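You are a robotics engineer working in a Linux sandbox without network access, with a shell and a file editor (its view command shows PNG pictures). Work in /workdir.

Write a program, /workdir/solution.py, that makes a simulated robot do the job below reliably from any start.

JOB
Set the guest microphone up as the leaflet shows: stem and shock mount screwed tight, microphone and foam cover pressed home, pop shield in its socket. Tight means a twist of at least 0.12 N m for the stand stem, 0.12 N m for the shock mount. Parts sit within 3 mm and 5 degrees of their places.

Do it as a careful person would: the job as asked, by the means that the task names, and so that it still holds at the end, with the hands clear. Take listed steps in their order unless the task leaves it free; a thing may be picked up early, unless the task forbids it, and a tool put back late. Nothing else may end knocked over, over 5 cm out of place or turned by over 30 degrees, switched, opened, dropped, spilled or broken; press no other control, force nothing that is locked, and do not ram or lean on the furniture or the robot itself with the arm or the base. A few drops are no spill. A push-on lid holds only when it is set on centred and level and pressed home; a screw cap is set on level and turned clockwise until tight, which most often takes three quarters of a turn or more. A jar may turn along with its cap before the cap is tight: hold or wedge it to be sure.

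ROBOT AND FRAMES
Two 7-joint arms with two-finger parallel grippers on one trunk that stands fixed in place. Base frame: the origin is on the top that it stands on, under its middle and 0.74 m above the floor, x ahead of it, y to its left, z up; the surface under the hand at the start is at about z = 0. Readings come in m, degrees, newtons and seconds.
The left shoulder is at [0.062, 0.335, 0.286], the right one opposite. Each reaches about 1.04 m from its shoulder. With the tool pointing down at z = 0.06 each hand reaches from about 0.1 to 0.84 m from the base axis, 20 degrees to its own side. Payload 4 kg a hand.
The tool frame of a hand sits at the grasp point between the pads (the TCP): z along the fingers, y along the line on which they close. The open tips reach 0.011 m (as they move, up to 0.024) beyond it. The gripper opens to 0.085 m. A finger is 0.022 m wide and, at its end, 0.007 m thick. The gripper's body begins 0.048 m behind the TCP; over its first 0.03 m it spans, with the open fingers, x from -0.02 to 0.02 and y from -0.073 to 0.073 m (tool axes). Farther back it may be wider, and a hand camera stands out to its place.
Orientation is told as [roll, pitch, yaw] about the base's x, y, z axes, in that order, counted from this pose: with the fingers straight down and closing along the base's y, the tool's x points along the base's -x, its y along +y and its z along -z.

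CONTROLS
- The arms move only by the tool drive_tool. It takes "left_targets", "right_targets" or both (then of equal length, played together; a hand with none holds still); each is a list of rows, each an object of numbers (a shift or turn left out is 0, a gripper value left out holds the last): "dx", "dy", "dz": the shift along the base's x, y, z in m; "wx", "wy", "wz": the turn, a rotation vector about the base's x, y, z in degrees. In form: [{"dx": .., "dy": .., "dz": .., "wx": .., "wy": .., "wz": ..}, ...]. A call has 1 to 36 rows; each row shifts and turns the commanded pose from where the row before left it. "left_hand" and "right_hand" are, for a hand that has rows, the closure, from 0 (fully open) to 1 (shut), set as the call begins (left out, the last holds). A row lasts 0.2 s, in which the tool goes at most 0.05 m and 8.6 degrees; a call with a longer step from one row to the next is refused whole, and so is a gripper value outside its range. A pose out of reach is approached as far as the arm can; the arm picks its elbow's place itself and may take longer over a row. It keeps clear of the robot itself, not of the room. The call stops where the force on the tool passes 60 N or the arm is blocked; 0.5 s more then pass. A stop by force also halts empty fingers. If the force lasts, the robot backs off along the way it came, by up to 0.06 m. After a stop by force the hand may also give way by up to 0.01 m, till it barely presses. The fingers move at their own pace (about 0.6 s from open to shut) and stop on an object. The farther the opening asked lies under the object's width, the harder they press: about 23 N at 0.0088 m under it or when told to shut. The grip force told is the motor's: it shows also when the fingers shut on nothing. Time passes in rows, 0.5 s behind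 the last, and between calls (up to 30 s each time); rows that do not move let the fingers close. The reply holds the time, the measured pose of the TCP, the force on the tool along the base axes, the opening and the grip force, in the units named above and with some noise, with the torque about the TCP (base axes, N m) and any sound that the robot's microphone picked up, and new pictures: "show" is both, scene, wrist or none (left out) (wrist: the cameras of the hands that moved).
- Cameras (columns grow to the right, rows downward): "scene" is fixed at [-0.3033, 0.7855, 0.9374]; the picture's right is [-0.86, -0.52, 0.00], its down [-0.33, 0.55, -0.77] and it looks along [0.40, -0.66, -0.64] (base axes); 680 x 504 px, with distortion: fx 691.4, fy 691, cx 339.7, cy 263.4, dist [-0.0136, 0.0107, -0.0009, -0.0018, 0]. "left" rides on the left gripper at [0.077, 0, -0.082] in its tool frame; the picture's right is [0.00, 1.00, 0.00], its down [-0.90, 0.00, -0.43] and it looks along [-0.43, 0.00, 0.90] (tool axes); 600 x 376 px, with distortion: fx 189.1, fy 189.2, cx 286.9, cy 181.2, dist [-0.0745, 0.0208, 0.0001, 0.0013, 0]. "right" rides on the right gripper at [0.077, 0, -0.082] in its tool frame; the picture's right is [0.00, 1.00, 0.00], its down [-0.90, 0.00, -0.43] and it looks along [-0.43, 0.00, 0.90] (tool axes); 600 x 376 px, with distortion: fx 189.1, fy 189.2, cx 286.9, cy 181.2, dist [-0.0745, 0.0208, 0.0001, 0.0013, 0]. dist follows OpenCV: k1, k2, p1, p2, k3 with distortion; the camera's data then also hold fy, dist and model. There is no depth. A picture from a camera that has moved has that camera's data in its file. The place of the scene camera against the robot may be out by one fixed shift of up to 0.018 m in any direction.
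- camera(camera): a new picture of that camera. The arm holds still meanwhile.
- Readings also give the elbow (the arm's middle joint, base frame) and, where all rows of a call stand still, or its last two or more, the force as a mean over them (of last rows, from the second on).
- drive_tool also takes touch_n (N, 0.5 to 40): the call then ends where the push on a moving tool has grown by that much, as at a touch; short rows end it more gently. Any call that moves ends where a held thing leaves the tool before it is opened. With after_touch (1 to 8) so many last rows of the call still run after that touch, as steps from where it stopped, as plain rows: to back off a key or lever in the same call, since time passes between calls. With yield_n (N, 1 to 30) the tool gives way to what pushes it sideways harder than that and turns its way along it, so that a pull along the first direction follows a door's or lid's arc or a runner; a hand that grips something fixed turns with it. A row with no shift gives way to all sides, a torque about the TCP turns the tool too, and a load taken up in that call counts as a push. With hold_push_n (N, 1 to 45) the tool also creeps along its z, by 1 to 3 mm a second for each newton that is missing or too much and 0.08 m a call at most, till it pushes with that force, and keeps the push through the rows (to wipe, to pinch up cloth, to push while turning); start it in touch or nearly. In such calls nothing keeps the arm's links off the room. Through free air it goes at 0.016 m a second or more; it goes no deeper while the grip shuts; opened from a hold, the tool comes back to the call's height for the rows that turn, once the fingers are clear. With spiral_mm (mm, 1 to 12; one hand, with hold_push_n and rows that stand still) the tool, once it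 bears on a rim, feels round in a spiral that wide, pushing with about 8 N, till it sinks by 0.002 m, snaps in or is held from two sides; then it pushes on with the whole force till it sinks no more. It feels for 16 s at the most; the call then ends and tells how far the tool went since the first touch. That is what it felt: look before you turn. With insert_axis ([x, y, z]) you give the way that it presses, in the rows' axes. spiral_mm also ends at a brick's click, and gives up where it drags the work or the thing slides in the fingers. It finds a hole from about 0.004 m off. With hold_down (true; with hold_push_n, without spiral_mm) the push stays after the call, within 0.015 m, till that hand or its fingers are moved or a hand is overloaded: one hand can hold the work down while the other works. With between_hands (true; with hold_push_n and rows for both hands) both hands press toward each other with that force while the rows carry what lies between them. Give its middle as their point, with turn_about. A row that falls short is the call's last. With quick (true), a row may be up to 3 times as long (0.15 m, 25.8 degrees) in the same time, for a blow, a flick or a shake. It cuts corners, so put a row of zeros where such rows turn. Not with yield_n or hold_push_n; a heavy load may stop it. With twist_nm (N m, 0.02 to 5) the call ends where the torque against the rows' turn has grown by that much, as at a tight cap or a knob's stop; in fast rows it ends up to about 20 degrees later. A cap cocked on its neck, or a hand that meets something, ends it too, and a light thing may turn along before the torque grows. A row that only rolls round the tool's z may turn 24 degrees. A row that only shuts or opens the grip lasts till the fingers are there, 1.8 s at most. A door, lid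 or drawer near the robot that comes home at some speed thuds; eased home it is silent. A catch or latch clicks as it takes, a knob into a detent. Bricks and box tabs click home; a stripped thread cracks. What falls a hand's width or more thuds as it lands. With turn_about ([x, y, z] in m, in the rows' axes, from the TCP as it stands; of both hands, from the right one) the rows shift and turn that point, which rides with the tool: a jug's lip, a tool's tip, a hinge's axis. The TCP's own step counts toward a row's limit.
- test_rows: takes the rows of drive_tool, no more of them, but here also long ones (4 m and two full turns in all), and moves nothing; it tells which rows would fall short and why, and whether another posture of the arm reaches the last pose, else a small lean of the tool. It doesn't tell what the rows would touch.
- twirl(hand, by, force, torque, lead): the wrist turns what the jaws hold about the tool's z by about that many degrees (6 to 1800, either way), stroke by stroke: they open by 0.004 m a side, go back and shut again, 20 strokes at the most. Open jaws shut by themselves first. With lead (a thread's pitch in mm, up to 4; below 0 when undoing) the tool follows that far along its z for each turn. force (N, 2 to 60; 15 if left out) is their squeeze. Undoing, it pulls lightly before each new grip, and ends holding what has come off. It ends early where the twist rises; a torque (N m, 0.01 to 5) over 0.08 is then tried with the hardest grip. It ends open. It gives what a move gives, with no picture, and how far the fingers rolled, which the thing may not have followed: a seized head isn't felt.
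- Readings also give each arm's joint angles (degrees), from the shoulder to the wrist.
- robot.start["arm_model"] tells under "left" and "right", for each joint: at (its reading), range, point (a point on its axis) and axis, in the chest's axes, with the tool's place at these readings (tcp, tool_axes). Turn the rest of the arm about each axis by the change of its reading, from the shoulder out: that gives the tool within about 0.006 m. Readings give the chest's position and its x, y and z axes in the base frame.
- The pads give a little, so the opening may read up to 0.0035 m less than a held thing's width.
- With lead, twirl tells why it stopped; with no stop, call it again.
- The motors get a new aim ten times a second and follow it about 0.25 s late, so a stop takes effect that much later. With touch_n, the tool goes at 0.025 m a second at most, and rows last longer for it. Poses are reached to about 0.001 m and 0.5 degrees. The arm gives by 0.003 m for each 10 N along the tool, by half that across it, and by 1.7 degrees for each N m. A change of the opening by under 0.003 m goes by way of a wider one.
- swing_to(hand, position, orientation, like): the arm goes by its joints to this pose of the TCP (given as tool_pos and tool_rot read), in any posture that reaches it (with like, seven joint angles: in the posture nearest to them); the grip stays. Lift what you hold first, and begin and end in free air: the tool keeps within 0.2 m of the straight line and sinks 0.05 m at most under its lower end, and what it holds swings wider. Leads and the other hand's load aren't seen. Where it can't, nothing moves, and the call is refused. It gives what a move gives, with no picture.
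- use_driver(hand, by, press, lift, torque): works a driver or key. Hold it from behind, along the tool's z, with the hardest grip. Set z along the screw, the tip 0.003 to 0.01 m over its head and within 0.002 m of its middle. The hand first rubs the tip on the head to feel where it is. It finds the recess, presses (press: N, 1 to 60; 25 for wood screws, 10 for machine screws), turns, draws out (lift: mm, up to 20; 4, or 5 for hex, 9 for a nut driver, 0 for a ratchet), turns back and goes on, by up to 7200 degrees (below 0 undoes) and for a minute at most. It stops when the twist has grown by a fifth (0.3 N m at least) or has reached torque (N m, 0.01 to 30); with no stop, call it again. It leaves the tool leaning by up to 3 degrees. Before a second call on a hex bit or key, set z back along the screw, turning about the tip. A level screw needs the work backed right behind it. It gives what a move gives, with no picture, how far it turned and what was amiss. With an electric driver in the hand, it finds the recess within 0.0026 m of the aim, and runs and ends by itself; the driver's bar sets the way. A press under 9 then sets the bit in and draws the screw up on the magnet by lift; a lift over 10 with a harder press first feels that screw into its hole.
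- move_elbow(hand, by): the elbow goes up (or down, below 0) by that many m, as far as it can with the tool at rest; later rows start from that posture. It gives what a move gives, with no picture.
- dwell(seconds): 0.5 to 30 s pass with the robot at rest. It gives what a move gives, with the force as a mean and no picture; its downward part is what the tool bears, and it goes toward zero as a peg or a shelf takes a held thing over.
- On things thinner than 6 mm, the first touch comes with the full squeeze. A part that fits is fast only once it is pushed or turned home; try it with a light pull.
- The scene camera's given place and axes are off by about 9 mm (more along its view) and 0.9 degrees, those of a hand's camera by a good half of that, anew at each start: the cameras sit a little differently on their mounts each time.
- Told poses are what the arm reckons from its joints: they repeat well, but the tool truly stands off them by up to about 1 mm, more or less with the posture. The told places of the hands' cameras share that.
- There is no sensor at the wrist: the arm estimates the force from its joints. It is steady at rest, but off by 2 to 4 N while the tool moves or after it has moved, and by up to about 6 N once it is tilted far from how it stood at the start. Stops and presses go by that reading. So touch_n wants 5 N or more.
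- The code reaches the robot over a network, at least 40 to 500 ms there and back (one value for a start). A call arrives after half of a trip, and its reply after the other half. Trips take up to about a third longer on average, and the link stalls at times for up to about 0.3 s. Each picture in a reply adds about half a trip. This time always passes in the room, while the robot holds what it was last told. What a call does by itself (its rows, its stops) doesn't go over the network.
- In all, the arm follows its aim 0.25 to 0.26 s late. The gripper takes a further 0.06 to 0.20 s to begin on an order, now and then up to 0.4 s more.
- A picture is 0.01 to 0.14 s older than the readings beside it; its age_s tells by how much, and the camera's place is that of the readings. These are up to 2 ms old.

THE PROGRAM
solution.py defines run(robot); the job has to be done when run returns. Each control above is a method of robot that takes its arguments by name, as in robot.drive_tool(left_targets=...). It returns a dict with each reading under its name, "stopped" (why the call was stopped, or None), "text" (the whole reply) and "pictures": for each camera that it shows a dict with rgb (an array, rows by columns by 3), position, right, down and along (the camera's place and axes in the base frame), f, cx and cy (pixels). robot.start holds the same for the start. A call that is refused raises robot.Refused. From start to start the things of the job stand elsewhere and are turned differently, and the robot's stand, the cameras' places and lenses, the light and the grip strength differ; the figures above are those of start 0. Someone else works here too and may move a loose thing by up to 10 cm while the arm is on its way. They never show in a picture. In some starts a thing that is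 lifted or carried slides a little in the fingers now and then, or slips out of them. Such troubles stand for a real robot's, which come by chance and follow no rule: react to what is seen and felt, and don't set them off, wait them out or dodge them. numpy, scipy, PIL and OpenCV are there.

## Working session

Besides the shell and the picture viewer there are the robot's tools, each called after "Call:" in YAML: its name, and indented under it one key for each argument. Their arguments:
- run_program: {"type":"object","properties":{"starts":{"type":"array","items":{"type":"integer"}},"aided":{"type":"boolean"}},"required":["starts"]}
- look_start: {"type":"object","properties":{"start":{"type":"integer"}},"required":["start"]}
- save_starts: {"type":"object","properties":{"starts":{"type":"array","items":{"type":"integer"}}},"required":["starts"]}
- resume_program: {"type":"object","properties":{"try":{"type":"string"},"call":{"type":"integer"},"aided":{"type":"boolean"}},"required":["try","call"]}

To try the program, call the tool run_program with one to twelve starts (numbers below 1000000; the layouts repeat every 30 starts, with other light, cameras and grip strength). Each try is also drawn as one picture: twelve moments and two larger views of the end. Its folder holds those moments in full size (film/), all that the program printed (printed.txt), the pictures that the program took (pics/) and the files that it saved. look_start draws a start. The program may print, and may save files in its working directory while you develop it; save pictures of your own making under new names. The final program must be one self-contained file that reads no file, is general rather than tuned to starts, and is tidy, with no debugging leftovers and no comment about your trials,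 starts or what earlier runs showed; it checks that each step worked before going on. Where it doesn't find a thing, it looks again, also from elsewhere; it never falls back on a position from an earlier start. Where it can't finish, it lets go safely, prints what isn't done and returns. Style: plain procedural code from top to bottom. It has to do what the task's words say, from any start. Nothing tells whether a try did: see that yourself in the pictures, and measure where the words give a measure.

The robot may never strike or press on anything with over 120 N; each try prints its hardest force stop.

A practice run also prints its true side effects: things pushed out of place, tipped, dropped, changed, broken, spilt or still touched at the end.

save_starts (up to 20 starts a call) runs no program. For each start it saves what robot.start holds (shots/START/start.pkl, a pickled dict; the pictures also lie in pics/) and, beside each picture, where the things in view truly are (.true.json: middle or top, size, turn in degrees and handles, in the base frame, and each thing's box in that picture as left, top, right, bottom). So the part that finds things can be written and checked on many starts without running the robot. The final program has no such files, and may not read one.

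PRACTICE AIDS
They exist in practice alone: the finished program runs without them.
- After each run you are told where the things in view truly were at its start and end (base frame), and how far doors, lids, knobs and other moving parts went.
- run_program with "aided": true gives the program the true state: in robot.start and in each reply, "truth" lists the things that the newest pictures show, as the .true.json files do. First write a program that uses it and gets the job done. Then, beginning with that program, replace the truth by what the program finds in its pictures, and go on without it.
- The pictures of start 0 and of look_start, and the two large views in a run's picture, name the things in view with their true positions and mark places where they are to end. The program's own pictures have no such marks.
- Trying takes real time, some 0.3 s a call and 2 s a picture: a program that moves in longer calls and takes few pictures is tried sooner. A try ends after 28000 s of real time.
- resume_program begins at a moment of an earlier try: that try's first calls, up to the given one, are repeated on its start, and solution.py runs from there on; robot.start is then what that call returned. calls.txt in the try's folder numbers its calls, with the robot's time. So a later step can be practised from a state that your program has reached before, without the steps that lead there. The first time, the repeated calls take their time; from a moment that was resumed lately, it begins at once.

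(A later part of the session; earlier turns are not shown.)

```bash
cd /workdir && cat src/10_head.py src/20_geometry.py src/30_motion.py
```

```text
"""Sets up the guest microphone: stem, shock mount, microphone, foam cover, pop shield.

A pose of a hand is [x, y, z, yaw, lean, roll] (m, degrees). With all angles zero the
fingers point down and close along y; a positive lean lifts the hand camera's side.
"""
import contextlib
import functools
import itertools
import re
from types import SimpleNamespace

import cv2
import numpy as np
from scipy.ndimage import uniform_filter1d
from scipy.optimize import least_squares
from scipy.spatial.distance import cdist
from scipy.spatial.transform import Rotation

SIDE = {"left": 1, "right": -1}
OTHER = {"left": "right", "right": "left"}
UP = np.array([0.0, 0.0, 1.0])
NO_BALLS = np.zeros((0, 4))
FINGERS_DOWN = np.diag([-1.0, 1.0, -1.0])
UPPER_ARM, FOREARM, WRIST_TO_TCP = 0.4207, 0.3143, 0.3095
WIDEST = 0.085

# The parts in the leaflet's order. Heights count from a part's lower end. A part is a stack of round,
# convex sections, each a list of (height, radius); paint tells its colour between two heights. grip is
# the height at which the TCP takes it, and width what the fingers then measure. Over the table, its lower
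# end first meets its place at rim, has surely found the way in at bite, and is home at seat.
PARTS = {
    "foot": SimpleNamespace(
        sections=[[(0, 0.066), (0.002, 0.0678), (0.008, 0.0675), (0.021, 0.014)],
                  [(0.021, 0.013), (0.026, 0.013)], [(0.026, 0.005), (0.038, 0.005)]],
        paint=[(0, 0.037, "dark")]),
    "stem": SimpleNamespace(
        sections=[[(0, 0.0112), (0.03, 0.0115), (0.054, 0.0115), (0.06, 0.0111)], [(0.06, 0.005), (0.072, 0.005)]],
        paint=[(0, 0.0715, "steel")],
        grip=0.045, width=0.0226, rim=0.038, bite=0.035, seat=0.026),
    "mount": SimpleNamespace(
        sections=[[(0, 0.0124), (0.016, 0.0124)], [(0.016, 0.016), (0.048, 0.016)],
                  [(0.0317, 0.0272), (0.046, 0.0272)]],
        paint=[(0, 0.048, "dark")],
        grip=0.038, width=0.054, rim=0.098, bite=0.095, seat=0.086),
    "mic": SimpleNamespace(
        sections=[[(0, 0.0123), (0.03, 0.0123)],
                  [(0.03, 0.012), (0.0415, 0.0183), (0.075, 0.0188), (0.1114, 0.0188), (0.115, 0.0157)]],
        paint=[(0, 0.074, "blue"), (0.074, 0.115, "steel")],
        grip=0.095, width=0.0373, rim=0.134, bite=0.125, seat=0.1065),
    "foam": SimpleNamespace(
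        sections=[[(0, 0.0264), (0.003, 0.027), (0.04, 0.027), (0.0464, 0.0253), (0.0506, 0.021), (0.054, 0.012)]],
        paint=[(0, 0.054, "orange")],
        grip=0.034, width=0.054, rim=0.2215, bite=0.209, seat=0.182),
    "shield": SimpleNamespace(
        sections=[[(0, 0.005), (0.024, 0.005)], [(0.024, 0.0083), (0.064, 0.0083)], [(0.064, 0.003), (0.15, 0.003)]],
        paint=[(0.025, 0.064, "dark"), (0.151, 0.23, "dark")],
        grip=0.21, width=0.01, rim=0.036, bite=0.026, seat=0.012),
}
SCREWED = ("stem", "mount")
PLAINEST_FIRST = ("foam", "shield", "mount", "mic", "stem")

# The tilts at which a part can come to rest (the shield also on the edge of its disc), the lines that show
# round it as (height, radius), and where it can be gripped when it lies, as (height, width).
ON_EDGE = 79.4
RESTING_TILTS = {"foot": [0], "stem": [0, 90], "mount": [0, 54, 90, 180], "mic": [0, 90], "foam": [0, 90, 180],
                 "shield": [0, 90, ON_EDGE]}
LINES = {"stem": [(0.03, 0.0115), (0.054, 0.0115)], "mic": [(0.074, 0.0188), (0.115, 0.0157)], "foam": [],
         "mount": [(0.046, 0.0245), (0.046, 0.0272), (0.048, 0.0135), (0.048, 0.016)], "shield": [(0.024, 0.0083)]}
LYING_GRIPS = {"stem": [(0.045, 0.0226), (0.03, 0.0226), (0.012, 0.0226)], "mount": [(0.038, 0.054)],
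               "mic": [(0.095, 0.0373), (0.065, 0.0373), (0.018, 0.0246)], "foam": [(0.034, 0.054), (0.02, 0.054)],
               "shield": [(0.046, 0.0166), (0.107, 0.006), (0.21, 0.01)]}

# The shield's disc, the foot's socket with its slot, the wooden boards and the leaning leaflet.
DISC_HEIGHT, DISC_RADIUS, DISC_HALF = 0.19, 0.04, 0.005
SOCKET_OUT, SOCKET_TOP, SOCKET_HALF, SLOT_HALF = 0.062, 0.036, (0.0104, 0.0137), (0.0035, 0.0064)
BOARD_TOP, PEG_TOP, RING_TOP, RING_OUT = 0.012, 0.023, 0.037, 0.1
LEAFLET_WIDTH, LEAFLET_DEPTH, LEAFLET_HEIGHT = 0.42, 0.193, 0.265

# Colours as ranges of log brightness, log red/green and log green/blue, each against the table top's.
COLOURS = {
    "table": [(-0.55, 0.6), (-0.05, 0.05), (-0.05, 0.065)],
    "wood": [(-1.8, 0.0), (0.13, 0.46), (0.11, 0.6)],
    "orange": [(-1.9, 0.1), (0.47, 0.9), (0.6, 1.4)],
    "blue": [(-1.9, 0.0), (-0.9, -0.13), (-0.9, -0.2)],
    "dark": [(-9.0, -0.85), (-0.3, 1.5), (-0.5, 0.08)],
    "steel": [(-1.3, 0.0), (-0.13, 0.14), (-0.26, 0.12)],
    "paper": [(-0.55, 0.7), (-0.1, 0.03), (-0.2, -0.042)],
}


class Setback(Exception):
    """A step did not work out; the caller may try it another way."""


class Slip(Exception):
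    """The held part has left the fingers."""
# ---------------------------------------------------------------- geometry


def wrap(degrees):
    return (degrees + 180.0) % 360.0 - 180.0


def unit(vector):
    return vector / np.linalg.norm(vector, axis=-1, keepdims=True)


def heading(degrees):
    return np.array([np.cos(np.radians(degrees)), np.sin(np.radians(degrees)), 0.0])


def bearing(vector):
    return float(np.degrees(np.arctan2(vector[1], vector[0])))


def gap(a, b):
    """Distance of two points as seen from above."""
    return float(np.hypot(a[0] - b[0], a[1] - b[1]))


def spin(axis, degrees):
    """Rotation matrix about the x (0), y (1) or z (2) axis."""
    c, s = np.cos(np.radians(degrees)), np.sin(np.radians(degrees))
    i, j = (axis + 1) % 3, (axis + 2) % 3
    matrix = np.eye(3)
    matrix[i, i], matrix[i, j], matrix[j, i], matrix[j, j] = c, -s, s, c
    return matrix


def tool_axes(pose):
    return spin(2, pose[3]) @ spin(0, pose[5]) @ spin(1, pose[4]) @ FINGERS_DOWN


def pose_of(position, axes):
    yaw, roll, lean = Rotation.from_matrix(axes @ FINGERS_DOWN).as_euler("ZXY", degrees=True)
    return np.array([*position, yaw, lean, roll])


def raised(pose, by):
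    return np.array(pose, float) + [0, 0, by, 0, 0, 0]


def backed_off(pose, by):
    return np.array(pose, float) - [*(by * tool_axes(pose)[:, 2]), 0, 0, 0]


def slant_of(pose):
    """The angle between the fingers and straight down."""
    return float(np.degrees(np.arccos(np.clip(-tool_axes(pose)[2, 2], -1, 1))))


def chain(a, b, radius, end_radius=None):
    """Balls [x, y, z, r] along a rod from a to b."""
    end_radius = radius if end_radius is None else end_radius
    count = int(np.linalg.norm(np.subtract(b, a)) / (0.7 * min(radius, end_radius))) + 2
    return np.linspace([*a, radius], [*b, end_radius], count)


def placed(balls, position, axes):
    return np.column_stack([balls[:, :3] @ axes.T + position, balls[:, 3]])


def lowest(balls, pose=None):
    """The height of the lowest point of balls, which ride with the tool if a pose is given."""
    balls = balls if pose is None else placed(balls, pose[:3], tool_axes(pose))
    return float((balls[:, 2] - balls[:, 3]).min())


def rooms_between(balls, others):
    """For each of the balls, the room between it and the nearest of the others."""
    return (cdist(balls[:, :3], others[:, :3]) - balls[:, 3:] - others[:, 3]).min(axis=1)


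def room_between(balls, others):
    return float(rooms_between(balls, others).min())


# ---------------------------------------------------------------- the robot's body


def shoulder(hand):
    return np.array([0.06, 0.33 * SIDE[hand], 0.2858])


def posture(hand, pose):
    """Joint angles, elbow and wrist with the elbow up; None outside the joints' comfortable range."""
    axes = tool_axes(pose)
    wrist = pose[:3] - WRIST_TO_TCP * axes[:, 2]
    reach = wrist - shoulder(hand)
    span, out = np.linalg.norm(reach), np.hypot(reach[0], reach[1])
    if not 0.255 < span < 0.722 or out < 0.09:
        return None
    pan = bearing(reach)
    bend = np.degrees(np.arccos((span**2 - UPPER_ARM**2 - FOREARM**2) / (2 * UPPER_ARM * FOREARM)))
    lift = np.degrees(np.arctan2(out, reach[2])
                      - np.arccos((span**2 + UPPER_ARM**2 - FOREARM**2) / (2 * span * UPPER_ARM)))
    rest = (spin(2, pan) @ spin(1, lift + bend)).T @ axes @ spin(2, 180)
    twist, flex = bearing(rest[:, 2]), np.degrees(np.arccos(np.clip(rest[2, 2], -1, 1)))
    roll = bearing([-rest[2, 0], rest[2, 1]])
    if abs(pan) > 160 or abs(twist) > 140 or not 12 < flex < 113 or abs(roll) > 165:
        return None
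    side = SIDE[hand]
    joints = [-side * pan, lift, 0.0, bend, side * twist, flex, side * roll]
    elbow = shoulder(hand) + UPPER_ARM * (spin(2, pan) @ spin(1, lift))[:, 2]
    return SimpleNamespace(joints=joints, elbow=elbow, wrist=wrist)


def tip_reach(opening):
    """How far the finger tips stand beyond the TCP."""
    return np.sqrt(0.057**2 - (opening / 2 - 0.004) ** 2) - 0.0328


def finger_corners(*openings):
    """The outer corners of the finger tips at these openings, as balls without size in the tool frame."""
    return np.array([(x, side * (opening / 2 + 0.007), tip_reach(opening), 0)
                     for opening in openings for x in (-0.011, 0.011) for side in (-1, 1)])


def hand_balls(opening):
    """The fingers, gripper body, camera and wrist as balls in the tool frame."""
    half, tip = opening / 2, tip_reach(opening)
    balls = [(0.077, 0, -0.092, 0.028), (0.045, 0, -0.115, 0.025)]
    balls += [(0.062, y, -0.155, 0.024) for y in (-0.028, 0, 0.028)]
    balls += [(0, 0, -0.092, 0.04)] + [(0, 0, z, 0.047) for z in np.arange(-0.13, -0.32, -0.035)]
    for s in (-1, 1):
        balls += [(x, s * (half + 0.0035), tip - back, 0.004)
                  for x in (-0.007, 0.007) for back in (0.004, 0.012, 0.02)]
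        balls += [(0, s * (half + 0.007), tip - 0.032, 0.011), (0, s * (half + 0.012), tip - 0.048, 0.015),
                  (0, s * (0.044 + 0.12 * opening), -0.052, 0.019), (0, s * 0.04, -0.075, 0.022),
                  (0, s * 0.015, -0.068, 0.02)]
    return np.array(balls)


@functools.cache
def fixed_balls():
    """The mast with its bracket, and the two arms' columns."""
    parts = [chain([0, 0, 0.02], [0, 0, 0.04], 0.052), chain([0, 0, 0.05], [0, 0, 0.1], 0.03),
             chain([-0.1, 0, 0.103], [0.055, 0, 0.103], 0.03), chain([0, 0, 0.11], [-0.17, 0, 0.8], 0.025)]
    for hand in SIDE:
        foot = shoulder(hand) * [1, 1, 0]
        parts += [chain(foot, foot + 0.08 * UP, 0.048), chain(foot + 0.1 * UP, foot + 0.16 * UP, 0.048),
                  chain(foot + 0.2 * UP, shoulder(hand), 0.055, 0.068)]
    return np.vstack(parts)


def arm_at(hand, pose, opening, elbow=None):
    """An arm, hand included, at a pose; with the elbow up unless its place is given."""
    elbow = posture(hand, pose).elbow if elbow is None else np.array(elbow)
    return np.vstack([chain(shoulder(hand), elbow, 0.062), chain(elbow, backed_off(pose, WRIST_TO_TCP)[:3], 0.056),
                      placed(hand_balls(opening), pose[:3], tool_axes(pose))])


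def arm_balls(job, hand):
    """An arm as it stands now."""
    return arm_at(hand, where(job, hand), opening_of(job, hand), job.now[hand + "_elbow"])


# ---------------------------------------------------------------- the things on the table


def thing_at(base, yaw=0.0, tilt=0.0, roll=0.0):
    """A thing with its lower end at base; its z axis is tilted toward the yaw's heading."""
    return SimpleNamespace(base=np.array(base, float), axes=spin(2, yaw) @ spin(1, tilt) @ spin(2, roll))


def shifted(thing, by):
    return SimpleNamespace(base=thing.base + by, axes=thing.axes)


def stands(thing):
    return thing.axes[2, 2] > 0.98


def length_of(name):
    return DISC_HEIGHT + DISC_RADIUS if name == "shield" else max(section[-1][0] for section in PARTS[name].sections)


def radius_at(name, z):
    return max(np.interp(z, *np.transpose(section), left=0, right=0) for section in PARTS[name].sections)


def middle_of(name, thing):
    return thing.base + thing.axes[:, 2] * length_of(name) / 2


def ring(count):
    angles = np.linspace(0, 2 * np.pi, count, endpoint=False)
    return np.column_stack([np.cos(angles), np.sin(angles), 0 * angles])


@functools.cache
def part_balls(name):
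    """A part as balls in its own frame."""
    top = np.vstack(PARTS[name].sections)[:, 0].max()
    balls = []
    for z in np.linspace(0.002 if name == "foot" else 0.005, top - 0.005, int(top / 0.011) + 1):
        radius = radius_at(name, z)
        size = min(radius, 0.0115 if radius < 0.012 else 0.007)
        balls += [(*point, size) for point in ring(int((radius - size) * 550) + 1) * (radius - size) + z * UP]
    if name == "foot":
        balls += [(SOCKET_OUT, y, z, 0.011) for y in (-0.008, 0.008) for z in (0.012, 0.026)]
    if name == "shield":
        balls += [(0, r * y, DISC_HEIGHT + r * z, 0.0055) for r in (0.017, 0.035) for y, z, _ in ring(int(r * 700))]
    return np.array(balls)


def balls_of(name, thing):
    return placed(part_balls(name), thing.base, thing.axes)


def leaflet_points(leaflet, across, up):
    """Points of the leaflet's face; across runs from -1 to 1, up from 0 to 1."""
    local = np.stack([up * LEAFLET_DEPTH, across * LEAFLET_WIDTH / 2, up * LEAFLET_HEIGHT], axis=-1)
    return local @ leaflet.axes.T + leaflet.base


def held_thing(job):
    """The held part in the base frame."""
    pose = where(job, job.held.hand)
    return SimpleNamespace(base=pose[:3] + tool_axes(pose) @ job.held.base, axes=tool_axes(pose) @ job.held.axes)


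def known_things(job, leave_out):
    """The things whose place is known, the held one included, as (name, thing) pairs."""
    things = dict(job.things, **({job.held.name: held_thing(job)} if job.held else {}))
    return [(name, thing) for name, thing in things.items() if name not in leave_out]


def robot_balls(job, hand):
    """The rest of the robot, as a hand meets it: the other arm is parked, unless it is waiting with a part."""
    other = OTHER[hand]
    arm = arm_balls(job, other) if job.waiting == other else arm_at(other, park_poses(other)[-1], 0)
    return np.vstack([fixed_balls(), arm + [0, 0, 0, 0.01], *job.berths[hand]])


def obstacle_balls(job, hand, leave_out=()):
    """All that a hand has to keep off."""
    parts = [robot_balls(job, hand), job.boards, job.wall]
    if job.held and job.held.hand == OTHER[hand] == job.waiting:
        parts.append(balls_of(job.held.name, held_thing(job)))
    parts += [balls_of(name, thing) for name, thing in job.things.items() if name not in leave_out]
    if job.leaflet:
        face = leaflet_points(job.leaflet, *np.meshgrid(np.linspace(-1, 1, 18), np.linspace(0, 1, 14))).reshape(-1, 3)
        recess = 0.012 * np.clip(1 - face[:, 2:] / 0.1, 0, 1) * job.leaflet.axes[:, 0]
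        parts.append(np.column_stack([face + recess, np.full(len(face), 0.018)]))
    return np.vstack(parts)
# ---------------------------------------------------------------- moving

CRUISE = 0.085


def where(job, hand):
    """The pose that the arm reads; job.aim holds the one it was last told."""
    axes = Rotation.from_euler("xyz", job.now[hand + "_tool_rot"], degrees=True).as_matrix()
    return pose_of(job.now[hand + "_tool_pos"], axes @ FINGERS_DOWN)


def turning(job, hand, pose):
    """By how much the hand has to turn about the vertical to get to a pose."""
    return wrap(pose[3] - job.aim[hand][3])


def opening_of(job, hand):
    return job.now[hand + "_opening"]


def closure_for(opening):
    return float(np.clip(1 - opening / WIDEST, 0, 1))


def command(job, control, **arguments):
    """Calls a control of the robot and keeps its readings."""
    try:
        reply = getattr(job.robot, control)(**arguments)
    except job.robot.Refused as refusal:
        raise Setback(f"{control} was refused: {refusal}") from refusal
    if "left_tool_pos" in reply:
        job.now = reply
        job.heard += str(reply.get("heard", ""))
    if control in ("twirl", "swing_to"):
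        job.aim[arguments["hand"]] = where(job, arguments["hand"])
    return reply


def first_that_works(action, options, tries=4):
    """Does the action with one option after the other until it meets no setback."""
    setback = Setback("no way to do it within reach")
    for option in itertools.islice(options, tries):
        try:
            return action(option)
        except Setback as latest:
            setback = latest
    raise setback


def rows_along(poses):
    rows = []
    for a, b in zip(poses, poses[1:]):
        turn = Rotation.from_matrix(tool_axes(b) @ tool_axes(a).T).as_rotvec(degrees=True)
        rows.append(dict(zip(("dx", "dy", "dz", "wx", "wy", "wz"), map(float, [*(b - a)[:3], *turn]))))
    return rows


def fell_short(reply):
    return any("out of reach" in key for key in reply)


def drive(job, hand, poses, **options):
    """Drives one hand through the poses (the first is where it is), up to the first stop."""
    rows = rows_along(poses)
    for first in range(0, len(rows), 36):
        reply = command(job, "drive_tool", **{hand + "_targets": rows[first:first + 36]}, **options)
        if reply["stopped"] or fell_short(reply):
            poses = [where(job, hand)]
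            break
    job.aim[hand] = np.array(poses[-1], float)
    if job.held and opening_of(job, job.held.hand) < max(job.held.width - 0.005, 0.002):
        raise Slip(f"the {job.held.name} slipped out of the fingers")
    return reply


def hold(job, hand, rows=1, **options):
    return drive(job, hand, [job.aim[hand]] * (rows + 1), **options)


def set_fingers(job, hand, opening):
    hold(job, hand, 2, **{hand + "_hand": closure_for(opening)})
    return opening_of(job, hand)


def straight(start, goal, step=0.03):
    """Poses on the straight way, at most a row apart."""
    change = np.array(goal, float) - start
    change[3] = wrap(change[3])
    count = int(max(np.linalg.norm(change[:3]) / step, np.linalg.norm(change[3:]) / 6)) + 1
    return list(np.linspace(start, start + change, count + 1))


def follow(job, hand, poses):
    reply = drive(job, hand, poses)
    if reply["stopped"] or fell_short(reply):
        raise Setback(f"the {hand} arm did not get through: {reply['stopped'] or 'out of reach'}")


def move(job, hand, goal, step=0.03):
    follow(job, hand, straight(job.aim[hand], goal, step))


def settle(job, hand, goal):
    """Goes to the goal, and once more if the reading is still well off it."""
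    move(job, hand, goal, 0.015)
    error = where(job, hand) - goal
    if np.linalg.norm(error[:3]) > 0.0008 or np.abs(wrap(error[3:])).max() > 0.6:
        job.aim[hand] = where(job, hand)
        move(job, hand, goal)


def raise_elbow(job, hand):
    """Brings the elbow back on top, which is the posture that all plans assume."""
    planned = posture(hand, where(job, hand))
    if planned and np.linalg.norm(planned.elbow - job.now[hand + "_elbow"]) > 0.06:
        command(job, "move_elbow", hand=hand, by=0.4)


def in_reach(job, hand, poses):
    """Asks the robot whether the arm can follow these poses from where it stands.

    Where the robot keeps a wider berth round itself than the plan did, later plans do so too.
    """
    poses = [poses[k] for k in np.unique(np.linspace(0, len(poses) - 1, 37).round().astype(int))]
    verdict = command(job, "test_rows", **{hand + "_targets": rows_along(poses)})["text"]
    too_close = re.search(r"row (\d+): the arm would meet", verdict)
    balls = leading_balls(hand, poses[int(too_close[1])], hand_balls(opening_of(job, hand))) if too_close else None
    if balls is not None:
        robot = robot_balls(job, hand)
        rooms = rooms_between(robot, balls)
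        if 0 < rooms.min() < 0.02:
            job.berths[hand].append(robot[rooms.argmin()] + [0, 0, 0, rooms.min() + 0.005])
    return "fall short" not in verdict


def leading_balls(hand, pose, body):
    """The hand (balls in the tool frame) and the forearm at a pose; None if that is out of reach."""
    arm = posture(hand, pose)
    if arm is None:
        return None
    return np.vstack([placed(body, pose[:3], tool_axes(pose)), np.linspace([*arm.elbow, 0.06], [*arm.wrist, 0.056], 6)])


def room_at(hand, pose, body, obstacles):
    """Least room round the hand and the forearm; -1 if out of reach."""
    balls = leading_balls(hand, pose, body)
    if balls is None:
        return -1.0
    low, high = balls[:, :3].min(axis=0) - 0.12, balls[:, :3].max(axis=0) + 0.12
    near = ((obstacles[:, :3] + obstacles[:, 3:] > low) & (obstacles[:, :3] - obstacles[:, 3:] < high)).all(axis=1)
    return min(room_between(balls, obstacles[near]), 0.06) if near.any() else 0.06


def station_of(hand, pose):
    """A pose as the arm sees it: the wrist's bearing, distance and height from the shoulder, and the hand's angles."""
    wrist, arm = backed_off(pose, WRIST_TO_TCP)[:3] - shoulder(hand), posture(hand, pose)
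    wound = 180 - SIDE[hand] * arm.joints[6] if arm else 180
    yaw = wound + wrap(pose[3] - bearing(wrist) - wound)
    return np.array([bearing(wrist), np.hypot(wrist[0], wrist[1]), wrist[2], yaw, *pose[4:]])


def strain(hand, pose):
    """0 where a slanting hand can come and go with ease, 1 and more at the ends of the arm's range."""
    pan, out, z = station_of(hand, pose)[:3]
    span = np.hypot(out, z)
    tightness = max(0, (0.33 - span) / 0.075, (span - 0.68) / 0.08, (0.15 - out) / 0.06, (abs(pan) - 100) / 40)
    return slant_of(pose) / 45 * tightness


def pose_at(hand, station):
    """The pose at a station, which is first drawn into the arm's range."""
    pan, out, z, yaw, lean, roll = station
    out = np.clip(out, np.sqrt(max(0.2551**2 - z**2, 0.0901**2)), np.sqrt(max(0.7219**2 - z**2, 0.01)))
    return backed_off([*(shoulder(hand) + out * heading(pan) + z * UP), wrap(pan + yaw), lean, roll], -WRIST_TO_TCP)


def poses_between(hand, a, b):
    """Poses from one station to another, the first left out."""
    count = int(np.linalg.norm((b - a) * [0.0175 * max(a[1], b[1]), 1, 1, 0.004, 0.005, 0.005]) / 0.03) + 1
    return [pose_at(hand, station) for station in np.linspace(a, b, count + 1)[1:]]


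def routes(hand, start, goal, body, obstacles):
    """Free routes to the goal, as poses: the roomy, plain and low ones first."""
    if room_at(hand, goal, body, obstacles) < -0.002:
        return
    a, b = station_of(hand, start), station_of(hand, goal)
    ends = [(pose, room_at(hand, pose, body, obstacles) if posture(hand, pose) else 0, lowest(body, pose))
            for pose in (start, goal)]
    least = min(a[2], b[2])
    if gap(start, goal) > 0.12 or np.abs(wrap(goal - start)[3:]).max() > 30:
        least = max(station[2] + CRUISE - low for station, (_, _, low) in zip((a, b), ends))
    for margin, tries in ((0.035, 100), (0.015, 500), (0.005, 500)):
        free = functools.partial(way_is_free, hand, body, obstacles, ends, margin)
        plain = ([a] + [raised(end, z - end[2]) for end in (a, b) if z > end[2] + 0.002] + [b]
                 for z in np.arange(least, least + 0.4, 0.05))
        for stations in itertools.chain(filter(free, plain), detours(a, b, free, tries)):
            poses = [start] + [pose for pair in zip(stations, stations[1:]) for pose in poses_between(hand, *pair)]
            yield [start] + [pose for pair in zip(poses, poses[1:]) for pose in straight(*pair, 0.04)[1:]]


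def way_is_free(hand, body, obstacles, ends, margin, stations):
    """Whether the way through the stations keeps a margin; near its ends it may be as tight and low as they are."""
    poses = [pose for pair in zip(stations, stations[1:]) for pose in poses_between(hand, *pair)]
    for pose in poses[3::7] + poses:
        needed, floor = margin, CRUISE - 0.03
        for end, room, low in ends:
            away = gap(pose, end) + 0.001 * np.abs(wrap(pose - end)[3:]).sum()
            needed, floor = min(needed, room - 0.003 + 0.25 * away), min(floor, low - 0.003 + 0.25 * away)
        if lowest(body, pose) < floor or room_at(hand, pose, body, obstacles) < needed:
            return False
    return True


def detours(a, b, free, tries):
    """Stations from a to b, found by growing a tree of free steps from each end until the two can be joined."""
    scale = np.array([0.009, 1, 1, 0.002, 0.006, 0.008])
    random = np.random.default_rng(0)
    trees = [[[a]], [[b]]]
    for attempt in range(tries):
        own, other = trees[attempt % 2], trees[1 - attempt % 2]
        aim = own[random.integers(len(own))][-1] + (random.normal(0, 0.08, 6) + [0, 0, 0.02, 0, 0, 0]) / scale
        path = min(own, key=lambda path: np.linalg.norm((path[-1] - aim) * scale))
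        step = path[-1] + random.uniform(0.2, 0.8) * (aim - path[-1])
        if free([path[-1], step]):
            own.append(path + [step])
            onward = min(other, key=lambda path: np.linalg.norm((path[-1] - step) * scale))
            if free([step, onward[-1]]):
                stations = (own[-1] + onward[::-1])[::-1 if attempt % 2 else 1]
                kept = [0]
                while kept[-1] < len(stations) - 1:
                    kept.append(next((k for k in range(len(stations) - 1, kept[-1] + 1, -1)
                                      if free([stations[kept[-1]], stations[k]])), kept[-1] + 1))
                yield [stations[k] for k in kept]
                return


def body_of(job, hand):
    balls = hand_balls(WIDEST if hand in job.parked else opening_of(job, hand))
    held = job.held
    return np.vstack([balls, balls_of(held.name, held)]) if held and held.hand == hand else balls


def travel(job, hand, goal, reset=True):
    """Takes the hand, and what it holds, to the goal by a free route."""
    employ(job, hand)
    if reset and abs(job.now[hand + "_joint angles"][2]) > 70:
        with contextlib.suppress(Setback):
            reset_posture(job, hand)
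    free_routes = routes(hand, job.aim[hand], np.array(goal, float), body_of(job, hand), obstacle_balls(job, hand))
    poses = None
    for poses in itertools.islice(free_routes, 3):
        if in_reach(job, hand, poses):
            follow(job, hand, poses)
            raise_elbow(job, hand)
            return
    if poses is None or not reset:
        raise Setback(f"no free way for the {hand} hand")
    reset_posture(job, hand)
    travel(job, hand, goal, reset=False)


def swing(job, hand, pose):
    """Goes by the joints to the pose, in the elbow-up posture; for free air only."""
    angles = Rotation.from_matrix(tool_axes(pose) @ FINGERS_DOWN).as_euler("xyz", degrees=True)
    reply = command(job, "swing_to", hand=hand, position=pose[:3].tolist(), orientation=angles.tolist(),
                    like=[float(angle) for angle in posture(hand, pose).joints])
    if reply["stopped"]:
        raise Setback(f"the {hand} arm was stopped: {reply['stopped']}")


def reset_posture(job, hand):
    """Rises to where there is room and untwists an arm whose elbow has wandered."""
    body, obstacles = body_of(job, hand), obstacle_balls(job, hand)
    if not in_reach(job, hand, [job.aim[hand], raised(job.aim[hand], 0.03)]):
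        ease_outward(job, hand, body, obstacles)
    here = station_of(hand, job.aim[hand])
    here[2] = max(here[2], 0.36 + 0.4 * max(body[:, 2].max() - 0.03, 0))
    drawn_in, ahead = (np.array([pan, 0.25, here[2], here[3], 0, 0]) for pan in (here[0], 0))

    def untwist(pose):
        travel(job, hand, pose, reset=False)
        swing(job, hand, pose)

    poses = poses_between(hand, here, drawn_in) + poses_between(hand, drawn_in, ahead)
    first_that_works(untwist, [pose for pose in poses if room_at(hand, pose, body, obstacles) > 0.055][::5], tries=3)


def ease_outward(job, hand, body, obstacles):
    """Frees an arm whose elbow has strayed to the mast, by taking the hand up and away from there."""
    for x, y in ((0.04, 0.06), (0, 0.06), (0.06, 0)):
        poses = straight(job.aim[hand], job.aim[hand] + [x, y * SIDE[hand], 0.05, 0, 0, 0], 0.01)
        if min(room_at(hand, pose, body, obstacles) for pose in poses[2:]) > 0 and in_reach(job, hand, poses):
            follow(job, hand, poses)
            return


def park_poses(hand):
    """The stations of an arm that turns out of the other's way, close round its own column."""
    poses = []
    for angle, out in ((-25, 0.13), (130, 0.13), (135, 0.28)):
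        spot = shoulder(hand) + out * heading(SIDE[hand] * angle)
        poses.append(np.array([spot[0], spot[1], 0.42, SIDE[hand] * (angle + 90), 0, 0]))
    return poses


def park(job, hand):
    if hand not in job.parked:
        job.busy = hand
        travel(job, hand, park_poses(hand)[0])
        set_fingers(job, hand, 0)
        for station in park_poses(hand):
            swing(job, hand, station)
        job.parked.add(hand)
        job.busy, job.waiting = job.waiting, None


def employ(job, hand):
    """Makes this hand the one at work: the other is parked, this one comes round."""
    if job.busy == hand:
        return
    if job.waiting != OTHER[hand]:
        park(job, OTHER[hand])
    if hand in job.parked:
        for station in park_poses(hand)[1::-1]:
            swing(job, hand, station)
        set_fingers(job, hand, WIDEST)
        job.parked.remove(hand)
    job.busy = hand


def unfold(job):
    """Brings both arms from wherever they start to the elbow-up posture over the table."""
    for hand in SIDE:
        pose = job.aim[hand]
        inward = 0.04 * unit((shoulder(hand) - pose[:3]) * [1, 1, 0])
        drive(job, hand, straight(pose, raised(pose, max(0.34 - pose[2], 0.01)) + [*inward, 0, 0, 0]))
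    ready = {hand: np.array([0.28, 0.17 * side, 0.4, 0, 0, 0]) for hand, side in SIDE.items()}
    for hand in sorted(SIDE, key=lambda hand: SIDE[hand] * job.aim[hand][1]):
        drive(job, hand, straight(job.aim[hand], ready[hand]))
    for hand in SIDE:
        swing(job, hand, ready[hand])
```

```bash
cd /workdir && cat dev/q3.py dev/fake.py dev/par.sh dev/q9.py
```

```text
from fake import *
C=[(15,.209,.349),(15,.21,.31),(15,.19,.29),(15,.18,.26),(15,.24,.36),(15,.19,.35),(1,.25,-.31),(1,.25,-.37),(4,.2,-.27),(4,.21,-.3),(4,.18,-.22),(4,.26,-.37),(9,.11,.19),(9,.03,.21),(9,.15,.21),(9,-.04,.16),(12,.1,.19),(13,.15,-.21),(13,.16,-.24),(13,.18,-.26),(13,.11,-.21),(13,.21,-.31),(16,.17,-.25),(16,.2,-.3),(17,.13,-.2),(17,.07,-.19),(24,.14,-.2),(24,.15,-.25),(24,.19,-.28)]
for k in map(int,sys.argv[1:]):
    L,x,y=C[k]
    def edit(world,S): world['foot'].base=np.array([x,y,0.])
    R=simulate(L,edit=edit); print(k,C[k],f'c{R.cpu:.0f}',squeeze(R.events).replace('t:','')[:200],*R.out,flush=True)
# kinematic stand-in for planning tests: perception is replaced by the true state
import pickle,sys,glob,json,time,copy,numpy as np
sys.path.insert(0,'/workdir/dev'); import data
from types import SimpleNamespace as NS
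from scipy.spatial.transform import Rotation
G={}; data.src(G); g=NS(**G)
def stock(s):
    return pickle.load(open('/workdir/dev/stocks.pkl','rb'))[s]
class Fake:
    class Refused(Exception): pass
    def __init__(s,world):
        s.world=world; s.pose={h:np.array([0.28,0.17*k,0.4,0,0,0.]) for h,k in g.SIDE.items()}; s.open={h:0.0852 for h in g.SIDE}; s.held=None; s.t=0; s.drop=None; s.turned={}; s.events=[]; s.minroom=(1,None)
        s.start=s.reply()
    def reply(s,**k):
        r=dict(stopped=None,text='',time=s.t)
        for h,p in s.pose.items():
            a=G['posture'](h,p); s.last=getattr(s,'last',{}); a=a or s.last.get(h); s.last[h]=a
            r[h+'_tool_pos']=p[:3].tolist(); r[h+'_tool_rot']=Rotation.from_matrix(g.tool_axes(p)@g.FINGERS_DOWN).as_euler('xyz',degrees=True).tolist()
            r[h+'_opening']=s.open[h]; r[h+'_elbow']=a.elbow.tolist(); r[h+'_joint angles']=a.joints; r[h+'_contact_force']=[0,0,0]
        r.update(k); return r
    def test_rows(s,**k): return dict(text='')
    def move_elbow(s,**k): return s.reply()
    def swing_to(s,hand,position,orientation,like):
        s.pose[hand]=g.pose_of(position,Rotation.from_euler('xyz',orientation,degrees=True).as_matrix()@g.FINGERS_DOWN); s.t+=3; return s.reply()
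    def twirl(s,hand,by,**k):
        n=s.near(hand); s.t+=9; done=min(by,1440-s.turned.get(n,0)); s.turned[n]=s.turned.get(n,0)+done; s.pose[hand][3]=g.wrap(s.pose[hand][3]-done)
        s.world[n].base[2]=g.PARTS[n].seat+0.006*(1-s.turned[n]/1440)
        return s.reply(stopped='torque asked for' if done<by else None,**{'fingers rolled':done})
    def near(s,h):
        best=None
        for n,t in s.world.items():
            if n=='foot': continue
            loc=(s.pose[h][:3]-t.base)@t.axes
            if np.hypot(*loc[:2])<0.022 and 0.003<loc[2]<g.length_of(n): best=n
        return best
    def drive_tool(s,touch_n=None,show=None,**k):
        heard=''
        for h in g.SIDE:
            if h+'_hand' in k:
                o=0.0852*(1-k[h+'_hand']); n=s.near(h) if not s.held or s.held.hand!=h else s.held.name
                if not n and o<0.005 and np.linalg.norm(s.pose[h][:3]-s.world['foot'].base-0.045*g.UP)<0.025: n='foot'
                if n=='foot':
                    if o<0.01: o=0.01; s.held=G['grasp_of'](h,n,s.world[n],s.pose[h],0.01); s.travelled=0; s.events.append(f'FOOT{h[0].upper()}{g.slant_of(s.pose[h]):.0f}')
                    else: s.held=None; s.events.append(str(s.world[n].base[:2].round(2).tolist()))
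                elif n:
                    z=((s.pose[h][:3]-s.world[n].base)@s.world[n].axes)[2]; w=g.PARTS[n].width if n!='shield' or z>0.16 else 0.0166 if z<0.075 else 0.006
                    if n=='mic' and z<0.035: w=0.0246
                    if o<w and s.open[h]>=w-1e-6: o=w; s.held=G['grasp_of'](h,n,s.world[n],s.pose[h],w); s.travelled=0
                    elif s.held and s.held.hand==h: s.held=None
                s.open[h]=o; s.t+=0.6
            for r in k.get(h+'_targets',[]):
                v=[r.get(x,0) for x in('dx','dy','dz','wx','wy','wz')]; p=s.pose[h]; s.t+=0.2
                assert np.linalg.norm(v[:3])<=0.05 and (np.linalg.norm(v[3:])<=8.6 or (np.linalg.norm(v[3:])<=24 and np.linalg.norm(v[:3])<1e-9)),v
                p=s.pose[h]=g.pose_of(p[:3]+v[:3],Rotation.from_rotvec(v[3:],degrees=True).as_matrix()@g.tool_axes(p))
                if s.held and s.held.hand==h:
                    n=s.held.name; t=s.world[n]=NS(base=p[:3]+g.tool_axes(p)@s.held.base,axes=g.tool_axes(p)@s.held.axes); s.travelled+=np.hypot(*v[:2])
                    if s.drop and s.drop(s,n): s.held=None; s.open[h]=0; return s.reply(stopped='the held thing left the tool')
                    if touch_n and n!='foot' and g.stands(t) and g.gap(t.base,s.world['foot'].base)<0.07 and t.base[2]<g.PARTS[n].seat:
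                        s.pose[h][2]+=g.PARTS[n].seat-t.base[2]; t.base[2]=g.PARTS[n].seat; return s.reply(stopped='force changed',heard='snap')
        s.t+=0.7; return s.reply()
def simulate(layout,drop=None,verbose=False,done=(),edit=None,skip=()):
    S=copy.deepcopy(stock(layout)); world=S['world']
    if edit: edit(world,S)
    R=Fake(world); R.drop=drop; R.S=S; J=[]
    def cp(t,q=1.0): return NS(base=t.base.copy(),axes=t.axes.copy(),quality=q,match=[1.0],slot_shows=True)
    def like(t,o,n):
        if n=='shield' and t.axes[:,0]@o.axes[:,0]<-0.5: t.axes=t.axes*[-1,-1,1]
        return t
    def take_stock(job):
        J.append(job); job.table=S['table']; job.wood=S['wood']; job.leaflet=S['leaflet']; job.wall=S['wall']; job.things={n:cp(t) for n,t in world.items()}; G['map_boards'](job)
        for n in done: job.on_stand.append(n); job.things[n]=G['seat_of'](job,n); world[n]=cp(job.things[n])
        if 'after' in S: S['after'](job,world)
        R.job=job
    def take_view(job,hand): R.t+=1; return NS(hand=hand,tool=G['where'](job,hand))
    def recognise(job,view,name,near): return cp(world[name]) if g.gap(g.middle_of(name,world[name]),near)<0.16 else None
    def guess_place(job,views,name,ruled_out=()): job.things[name]=cp(world[name]); return True
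    def stand_in(job,view): G['set_stand'](job,cp(world['foot'])); return True
    G.update(take_stock=take_stock,take_view=take_view,recognise=recognise,guess_place=guess_place,stand_in=stand_in,fit_held=lambda job,v,felt=0:None,feel_depth=lambda job,seat,turn:0.0,fit_outline=lambda v,name,thing,*a:cp(world[name]),
             refine=lambda job,v,name,thing,**k:like(cp(world[name]),thing,name),seen_height=lambda job,h,n:world[n].base[2],unfold=lambda job:None,has_left=lambda *a:False)
    if 'orig' not in G:
        G['orig']={n:G[n] for n in 'install take set_down hand_over travel line_up look_at fetch shove'.split()}
    def wrap(n):
        def f(job,*a,**k):
            if n=='install' and a[0] in list(done)+list(skip): return
            if time.process_time()-t0>60: raise TimeoutError
            if n=='shove': R.events.append('SHOVE')
            if n in('take','set_down','hand_over'): R.events.append(n[0]+(':'+a[0] if n=='take' else ''))
            try:
                r=G['orig'][n](job,*a,**k)
                if n=='shove': world[a[0]]=cp(job.things[a[0]])
                if n=='take': R.events[-1]+=f"{job.held.hand[0].upper()}{g.slant_of(R.pose[job.held.hand]):.0f}/{g.upright_slant(job.held):.0f}"
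                return r
            except (G['Setback'],G['Slip']) as e:
                if not getattr(e,'told',0):
                    R.events.append(f'!{n}:{str(e)[:22]}'); e.told=1
                    if verbose: verbose(n,job,a,e)
                raise
        return f
    for n in G['orig']: G[n]=wrap(n)
    out=[]; G['print']=lambda *a:out.append(a[0]); t0=time.process_time()
    try: G['run'](R)
    except TimeoutError: out.append('TIMEOUT')
    R.out=out; R.cpu=time.process_time()-t0; return R
def squeeze(ev):
    o=[]
    for e in ev:
        if o and o[-1][0]==e: o[-1][1]+=1
        else: o.append([e,1])
    return ' '.join(e+(f'x{k}' if k>1 else '') for e,k in o)
if __name__=='__main__':
    for s in (map(int,sys.argv[1:]) if sys.argv[1:] else range(30)):
        R=simulate(s); print(s,f't{R.t:.0f} cpu{R.cpu:.0f}',squeeze(R.events)[:330],*R.out,flush=True)
#!/bin/bash
# par.sh script args... : split args over two processes
export OMP_NUM_THREADS=1 OPENBLAS_NUM_THREADS=1; s=$1; shift; A=(); B=(); k=0
for x in "$@"; do if ((k++%2)); then B+=($x); else A+=($x); fi; done
cd /workdir/dev; timeout ${T:-560} python $s "${A[@]}" > /tmp/a.txt 2>&1 & timeout ${T:-560} python $s "${B[@]}" > /tmp/b.txt 2>&1; wait; cat /tmp/a.txt /tmp/b.txt
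from fake import *
import os
# one loose thing moved by up to 10 cm before the start
from collections import Counter; C=Counter()
for k in map(int,sys.argv[1:]):
    rng=np.random.default_rng(k); L=k%30; st={}
    def edit(world,S):
        n=rng.choice(os.environ.get('P','foot').split()); job=NS(things=dict(world),wood=S['wood']); G['map_boards'](job)
        lf=g.leaflet_points(S['leaflet'],*np.meshgrid(np.linspace(-1,1,18),np.linspace(0,1,14))).reshape(-1,3)*[1,1,0]
        obs=np.vstack([g.fixed_balls(),job.boards[:0] if world[n].base[2]>0.005 else job.boards,np.c_[lf,np.full(len(lf),0.015)]]+[g.balls_of(o,t) for o,t in world.items() if o!=n])
        for _ in range(100):
            t=g.shifted(world[n],rng.uniform(0.05,0.1)*g.heading(rng.uniform(0,360)))
            if world[n].base[2]>0.005: break
            if g.room_between(g.balls_of(n,t),obs)>0.008 and S['table'][g.cells_near(t.base,0.004)].min()>0.06: world[n]=t; st['p']=(str(n),t.base[:2].round(2).tolist()); break
    R=simulate(L,edit=edit); ev=squeeze(R.events).replace('t:','')
    if R.out or '!' in ev: print(k,L,st,f'c{R.cpu:.0f}',ev[:230],*R.out,flush=True)
    C['fail' if R.out else 'foot' if 'FOOT' in ev else 'ok']+=1
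print(C)
```

```bash
cd /workdir && cat src/40_cameras.py | sed -n 1,125p; cat dev/ed.py
```

```text
# ---------------------------------------------------------------- cameras

CAMERA_PLACE = np.array([0.077, 0, -0.082])
OPPONENT_COLOURS = np.array([[0.33, 0.34, 0.33], [1.5, -1.5, 0.0], [1.0, 1.0, -2.0]], np.float32)
LOG_COLOURS = np.array([[0.33, 0.34, 0.33], [1.0, -1.0, 0.0], [0.0, 1.0, -1.0]], np.float32)


def take_view(job, hand):
    """A picture of the hand's camera, taken at rest, with the robot as it stood."""
    picture = hold(job, hand, show="wrist")["pictures"][hand]
    lens = SimpleNamespace(focal=np.array([picture["f"], picture["fy"]]), dist=np.array(picture["dist"], float),
                           middle=np.array([picture["cx"], picture["cy"]]))
    view = SimpleNamespace(hand=hand, rgb=np.asarray(picture["rgb"], np.uint8), lens=lens, tool=where(job, hand),
                           told_place=np.array(picture["position"], float),
                           told_axes=np.column_stack([picture["right"], picture["down"], picture["along"]]),
                           robot=np.vstack([fixed_balls(), arm_balls(job, "left"), arm_balls(job, "right")]))
    return develop(job, view)


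def develop(job, view):
    """Adds what the searches need: the corrected camera, the colours, and where the robot is not in the way."""
    aim_camera(view, job.corrections.get(view.hand, np.zeros(6)))
    blurred = cv2.GaussianBlur(view.rgb.astype(np.float32), (0, 0), 0.7)
    view.smooth = blurred @ OPPONENT_COLOURS.T
    height, width = blurred.shape[:2]
    coarse = np.stack(np.meshgrid(np.arange(1.5, width, 4), np.arange(1.5, height, 4)), axis=-1)
    bent = (coarse - view.lens.middle) / view.lens.focal
    flat = cv2.undistortPoints(bent.reshape(-1, 1, 2), np.eye(3), view.lens.dist)
    rays = np.column_stack([flat[:, 0], np.ones(len(flat))]) @ view.axes.T
    blocked = hidden(view.place, view.place + 2 * rays, view.robot + [0, 0, 0, 0.003]).reshape(coarse.shape[:2])
    view.clear = cv2.resize(1 - blocked.astype(np.float32), (width, height))
    shade = np.log(blurred + 3) @ LOG_COLOURS.T
    if view.hand not in job.table_shades:
        pixels = project(view, floor_grid((0.05, 0.4), (-0.3, 0.3), 0.015)).reshape(-1, 2)
        shades = sample(shade, pixels[sample(view.clear, pixels) > 0.9])
        alike = cdist(*[shades / [0.2, 0.025, 0.025]] * 2) < 1
        job.table_shades[view.hand] = np.median(shades[alike[alike.sum(axis=1).argmax()]], axis=0)
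    view.shade = shade - job.table_shades[view.hand]
    return view


def likeness(shades, colour):
    """From 0 to 1, how well shades agree with a named colour."""
    low, high = np.array(COLOURS[colour], np.float32).T
    return np.clip(0.5 + np.minimum(shades - low, high - shades) / np.float32([0.3, 0.04, 0.05]), 0, 1).min(axis=-1)


def floor_grid(xs, ys, step):
    x, y = np.meshgrid(np.arange(*xs, step), np.arange(*ys, step))
    return np.stack([x, y, 0 * x], axis=-1)


def hidden(eye, points, balls):
    """Which points have a ball between them and the eye; the balls round the eye itself don't count."""
    balls = balls[np.linalg.norm(balls[:, :3] - eye, axis=1) > balls[:, 3] + 0.005]
    sight, centres = points - eye, balls[:, :3] - eye
    ahead = unit(sight) @ centres.T
    along = np.clip(ahead, 0, np.linalg.norm(sight, axis=1, keepdims=True))
    return ((centres**2).sum(axis=1) - 2 * along * ahead + along**2 < balls[:, 3] ** 2).any(axis=1)


def in_sight(pose, points, body, screens=NO_BALLS):
    """Whether the camera of a hand at a pose sees the points past the hand's body and the screens."""
    axes = tool_axes(pose)
    return not hidden(pose[:3] + axes @ CAMERA_PLACE, points, np.vstack([screens, placed(body, pose[:3], axes)])).any()


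def viewpoints(job, hand, name, earlier=(), above=0.05):
    """Poses for a close look at a thing, best first; turned away from the earlier ones if any are given."""
    thing = job.things[name]
    point, balls = middle_of(name, thing), balls_of(name, thing)
    body, obstacles = body_of(job, hand), obstacle_balls(job, hand)
    screens = obstacle_balls(job, hand, leave_out=[name] + job.on_stand * (name == "foot"))
    apart = np.linalg.norm(screens[:, :2] - point[:2], axis=1) - screens[:, 3]
    screens = screens[(screens[:, 2] > 0.045) & (apart > 0.02)]
    options = []
    for yaw, rise, back in itertools.product(range(0, 360, 30), np.arange(above, 0.36, 0.045),
                                             (-0.02, 0.025, 0.05, 0.077, 0.12)):
        spot = point + (CAMERA_PLACE[0] - back) * heading(yaw)
        cost = rise + 0.5 * abs(back - 0.025) + 0.0001 * abs(wrap(yaw - job.aim[hand][3])) + 0.015 * whim(job)
        cost += sum(0.12 * max(1 - abs(wrap(yaw - other[3])) / 100, 0) for other in earlier)
        options.append((cost, np.array([spot[0], spot[1], balls[:, 2].max() + rise, yaw, 0, 0])))
    for _, pose in sorted(options, key=lambda option: option[0]):
        eye = pose[:3] + tool_axes(pose) @ CAMERA_PLACE
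        outward, _, depth = ((balls[:, :3] - eye) @ tool_axes(pose)).T
        in_frame = (outward + balls[:, 3] < 0.3 * depth).all()
        if (in_frame and lowest(body, pose) > 0.04 and room_at(hand, pose, body, obstacles) > 0.025
                and not hidden(eye, point + 0.012 * ring(4), screens).any()
                and (name == "foot" or in_sight(pose, balls[:, :3], body + [0, 0, 0, 0.008]))):
            yield pose


def look_from(job, hand, poses):
    def look(pose):
        travel(job, hand, pose)
        return take_view(job, hand)
    return first_that_works(look, poses)


def aim_camera(view, correction):
    """Sets the view's place and axes: those told, corrected by a shift and a turn in the camera's own frame."""
    view.place = view.told_place + view.told_axes @ correction[:3]
    view.axes = view.told_axes @ Rotation.from_rotvec(correction[3:]).as_matrix()
    return view


def project(view, points):
    """Pixels of points; those behind the camera or far outside its field come out far off the picture."""
    local = (points - view.place) @ view.axes
    depth = np.maximum(local[..., 2], 1e-4)
    x, y = local[..., 0] / depth, local[..., 1] / depth
    k1, k2, p1, p2, k3 = view.lens.dist
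    square = np.minimum(x * x + y * y, 6.0)
    scale = 1 + square * (k1 + square * (k2 + square * k3))
    bent = np.stack([x * scale + 2 * p1 * x * y + p2 * (square + 2 * x * x),
                     y * scale + 2 * p2 * x * y + p1 * (square + 2 * y * y)], axis=-1)
    return np.where(square[..., None] < 6, bent * view.lens.focal + view.lens.middle, -1000.0)


def sample(image, pixels, outside=0.0):
    """The image's values at pixels of any array shape, interpolated."""
    flat = pixels.reshape(-1, 2).astype(np.float32)
    padded = np.resize(flat, (len(flat) // 1000 + 1, 1000, 2))
    values = cv2.remap(image, padded, None, cv2.INTER_LINEAR, borderValue=(outside,) * 4)
    return values.reshape(-1, *image.shape[2:])[:len(flat)].reshape(*pixels.shape[:-1], *image.shape[2:])
def sub(f,a,b,n=1):
    p='/workdir/src/'+f; s=open(p).read(); assert s.count(a)==n,(f,a,s.count(a)); open(p,'w').write(s.replace(a,b))
```

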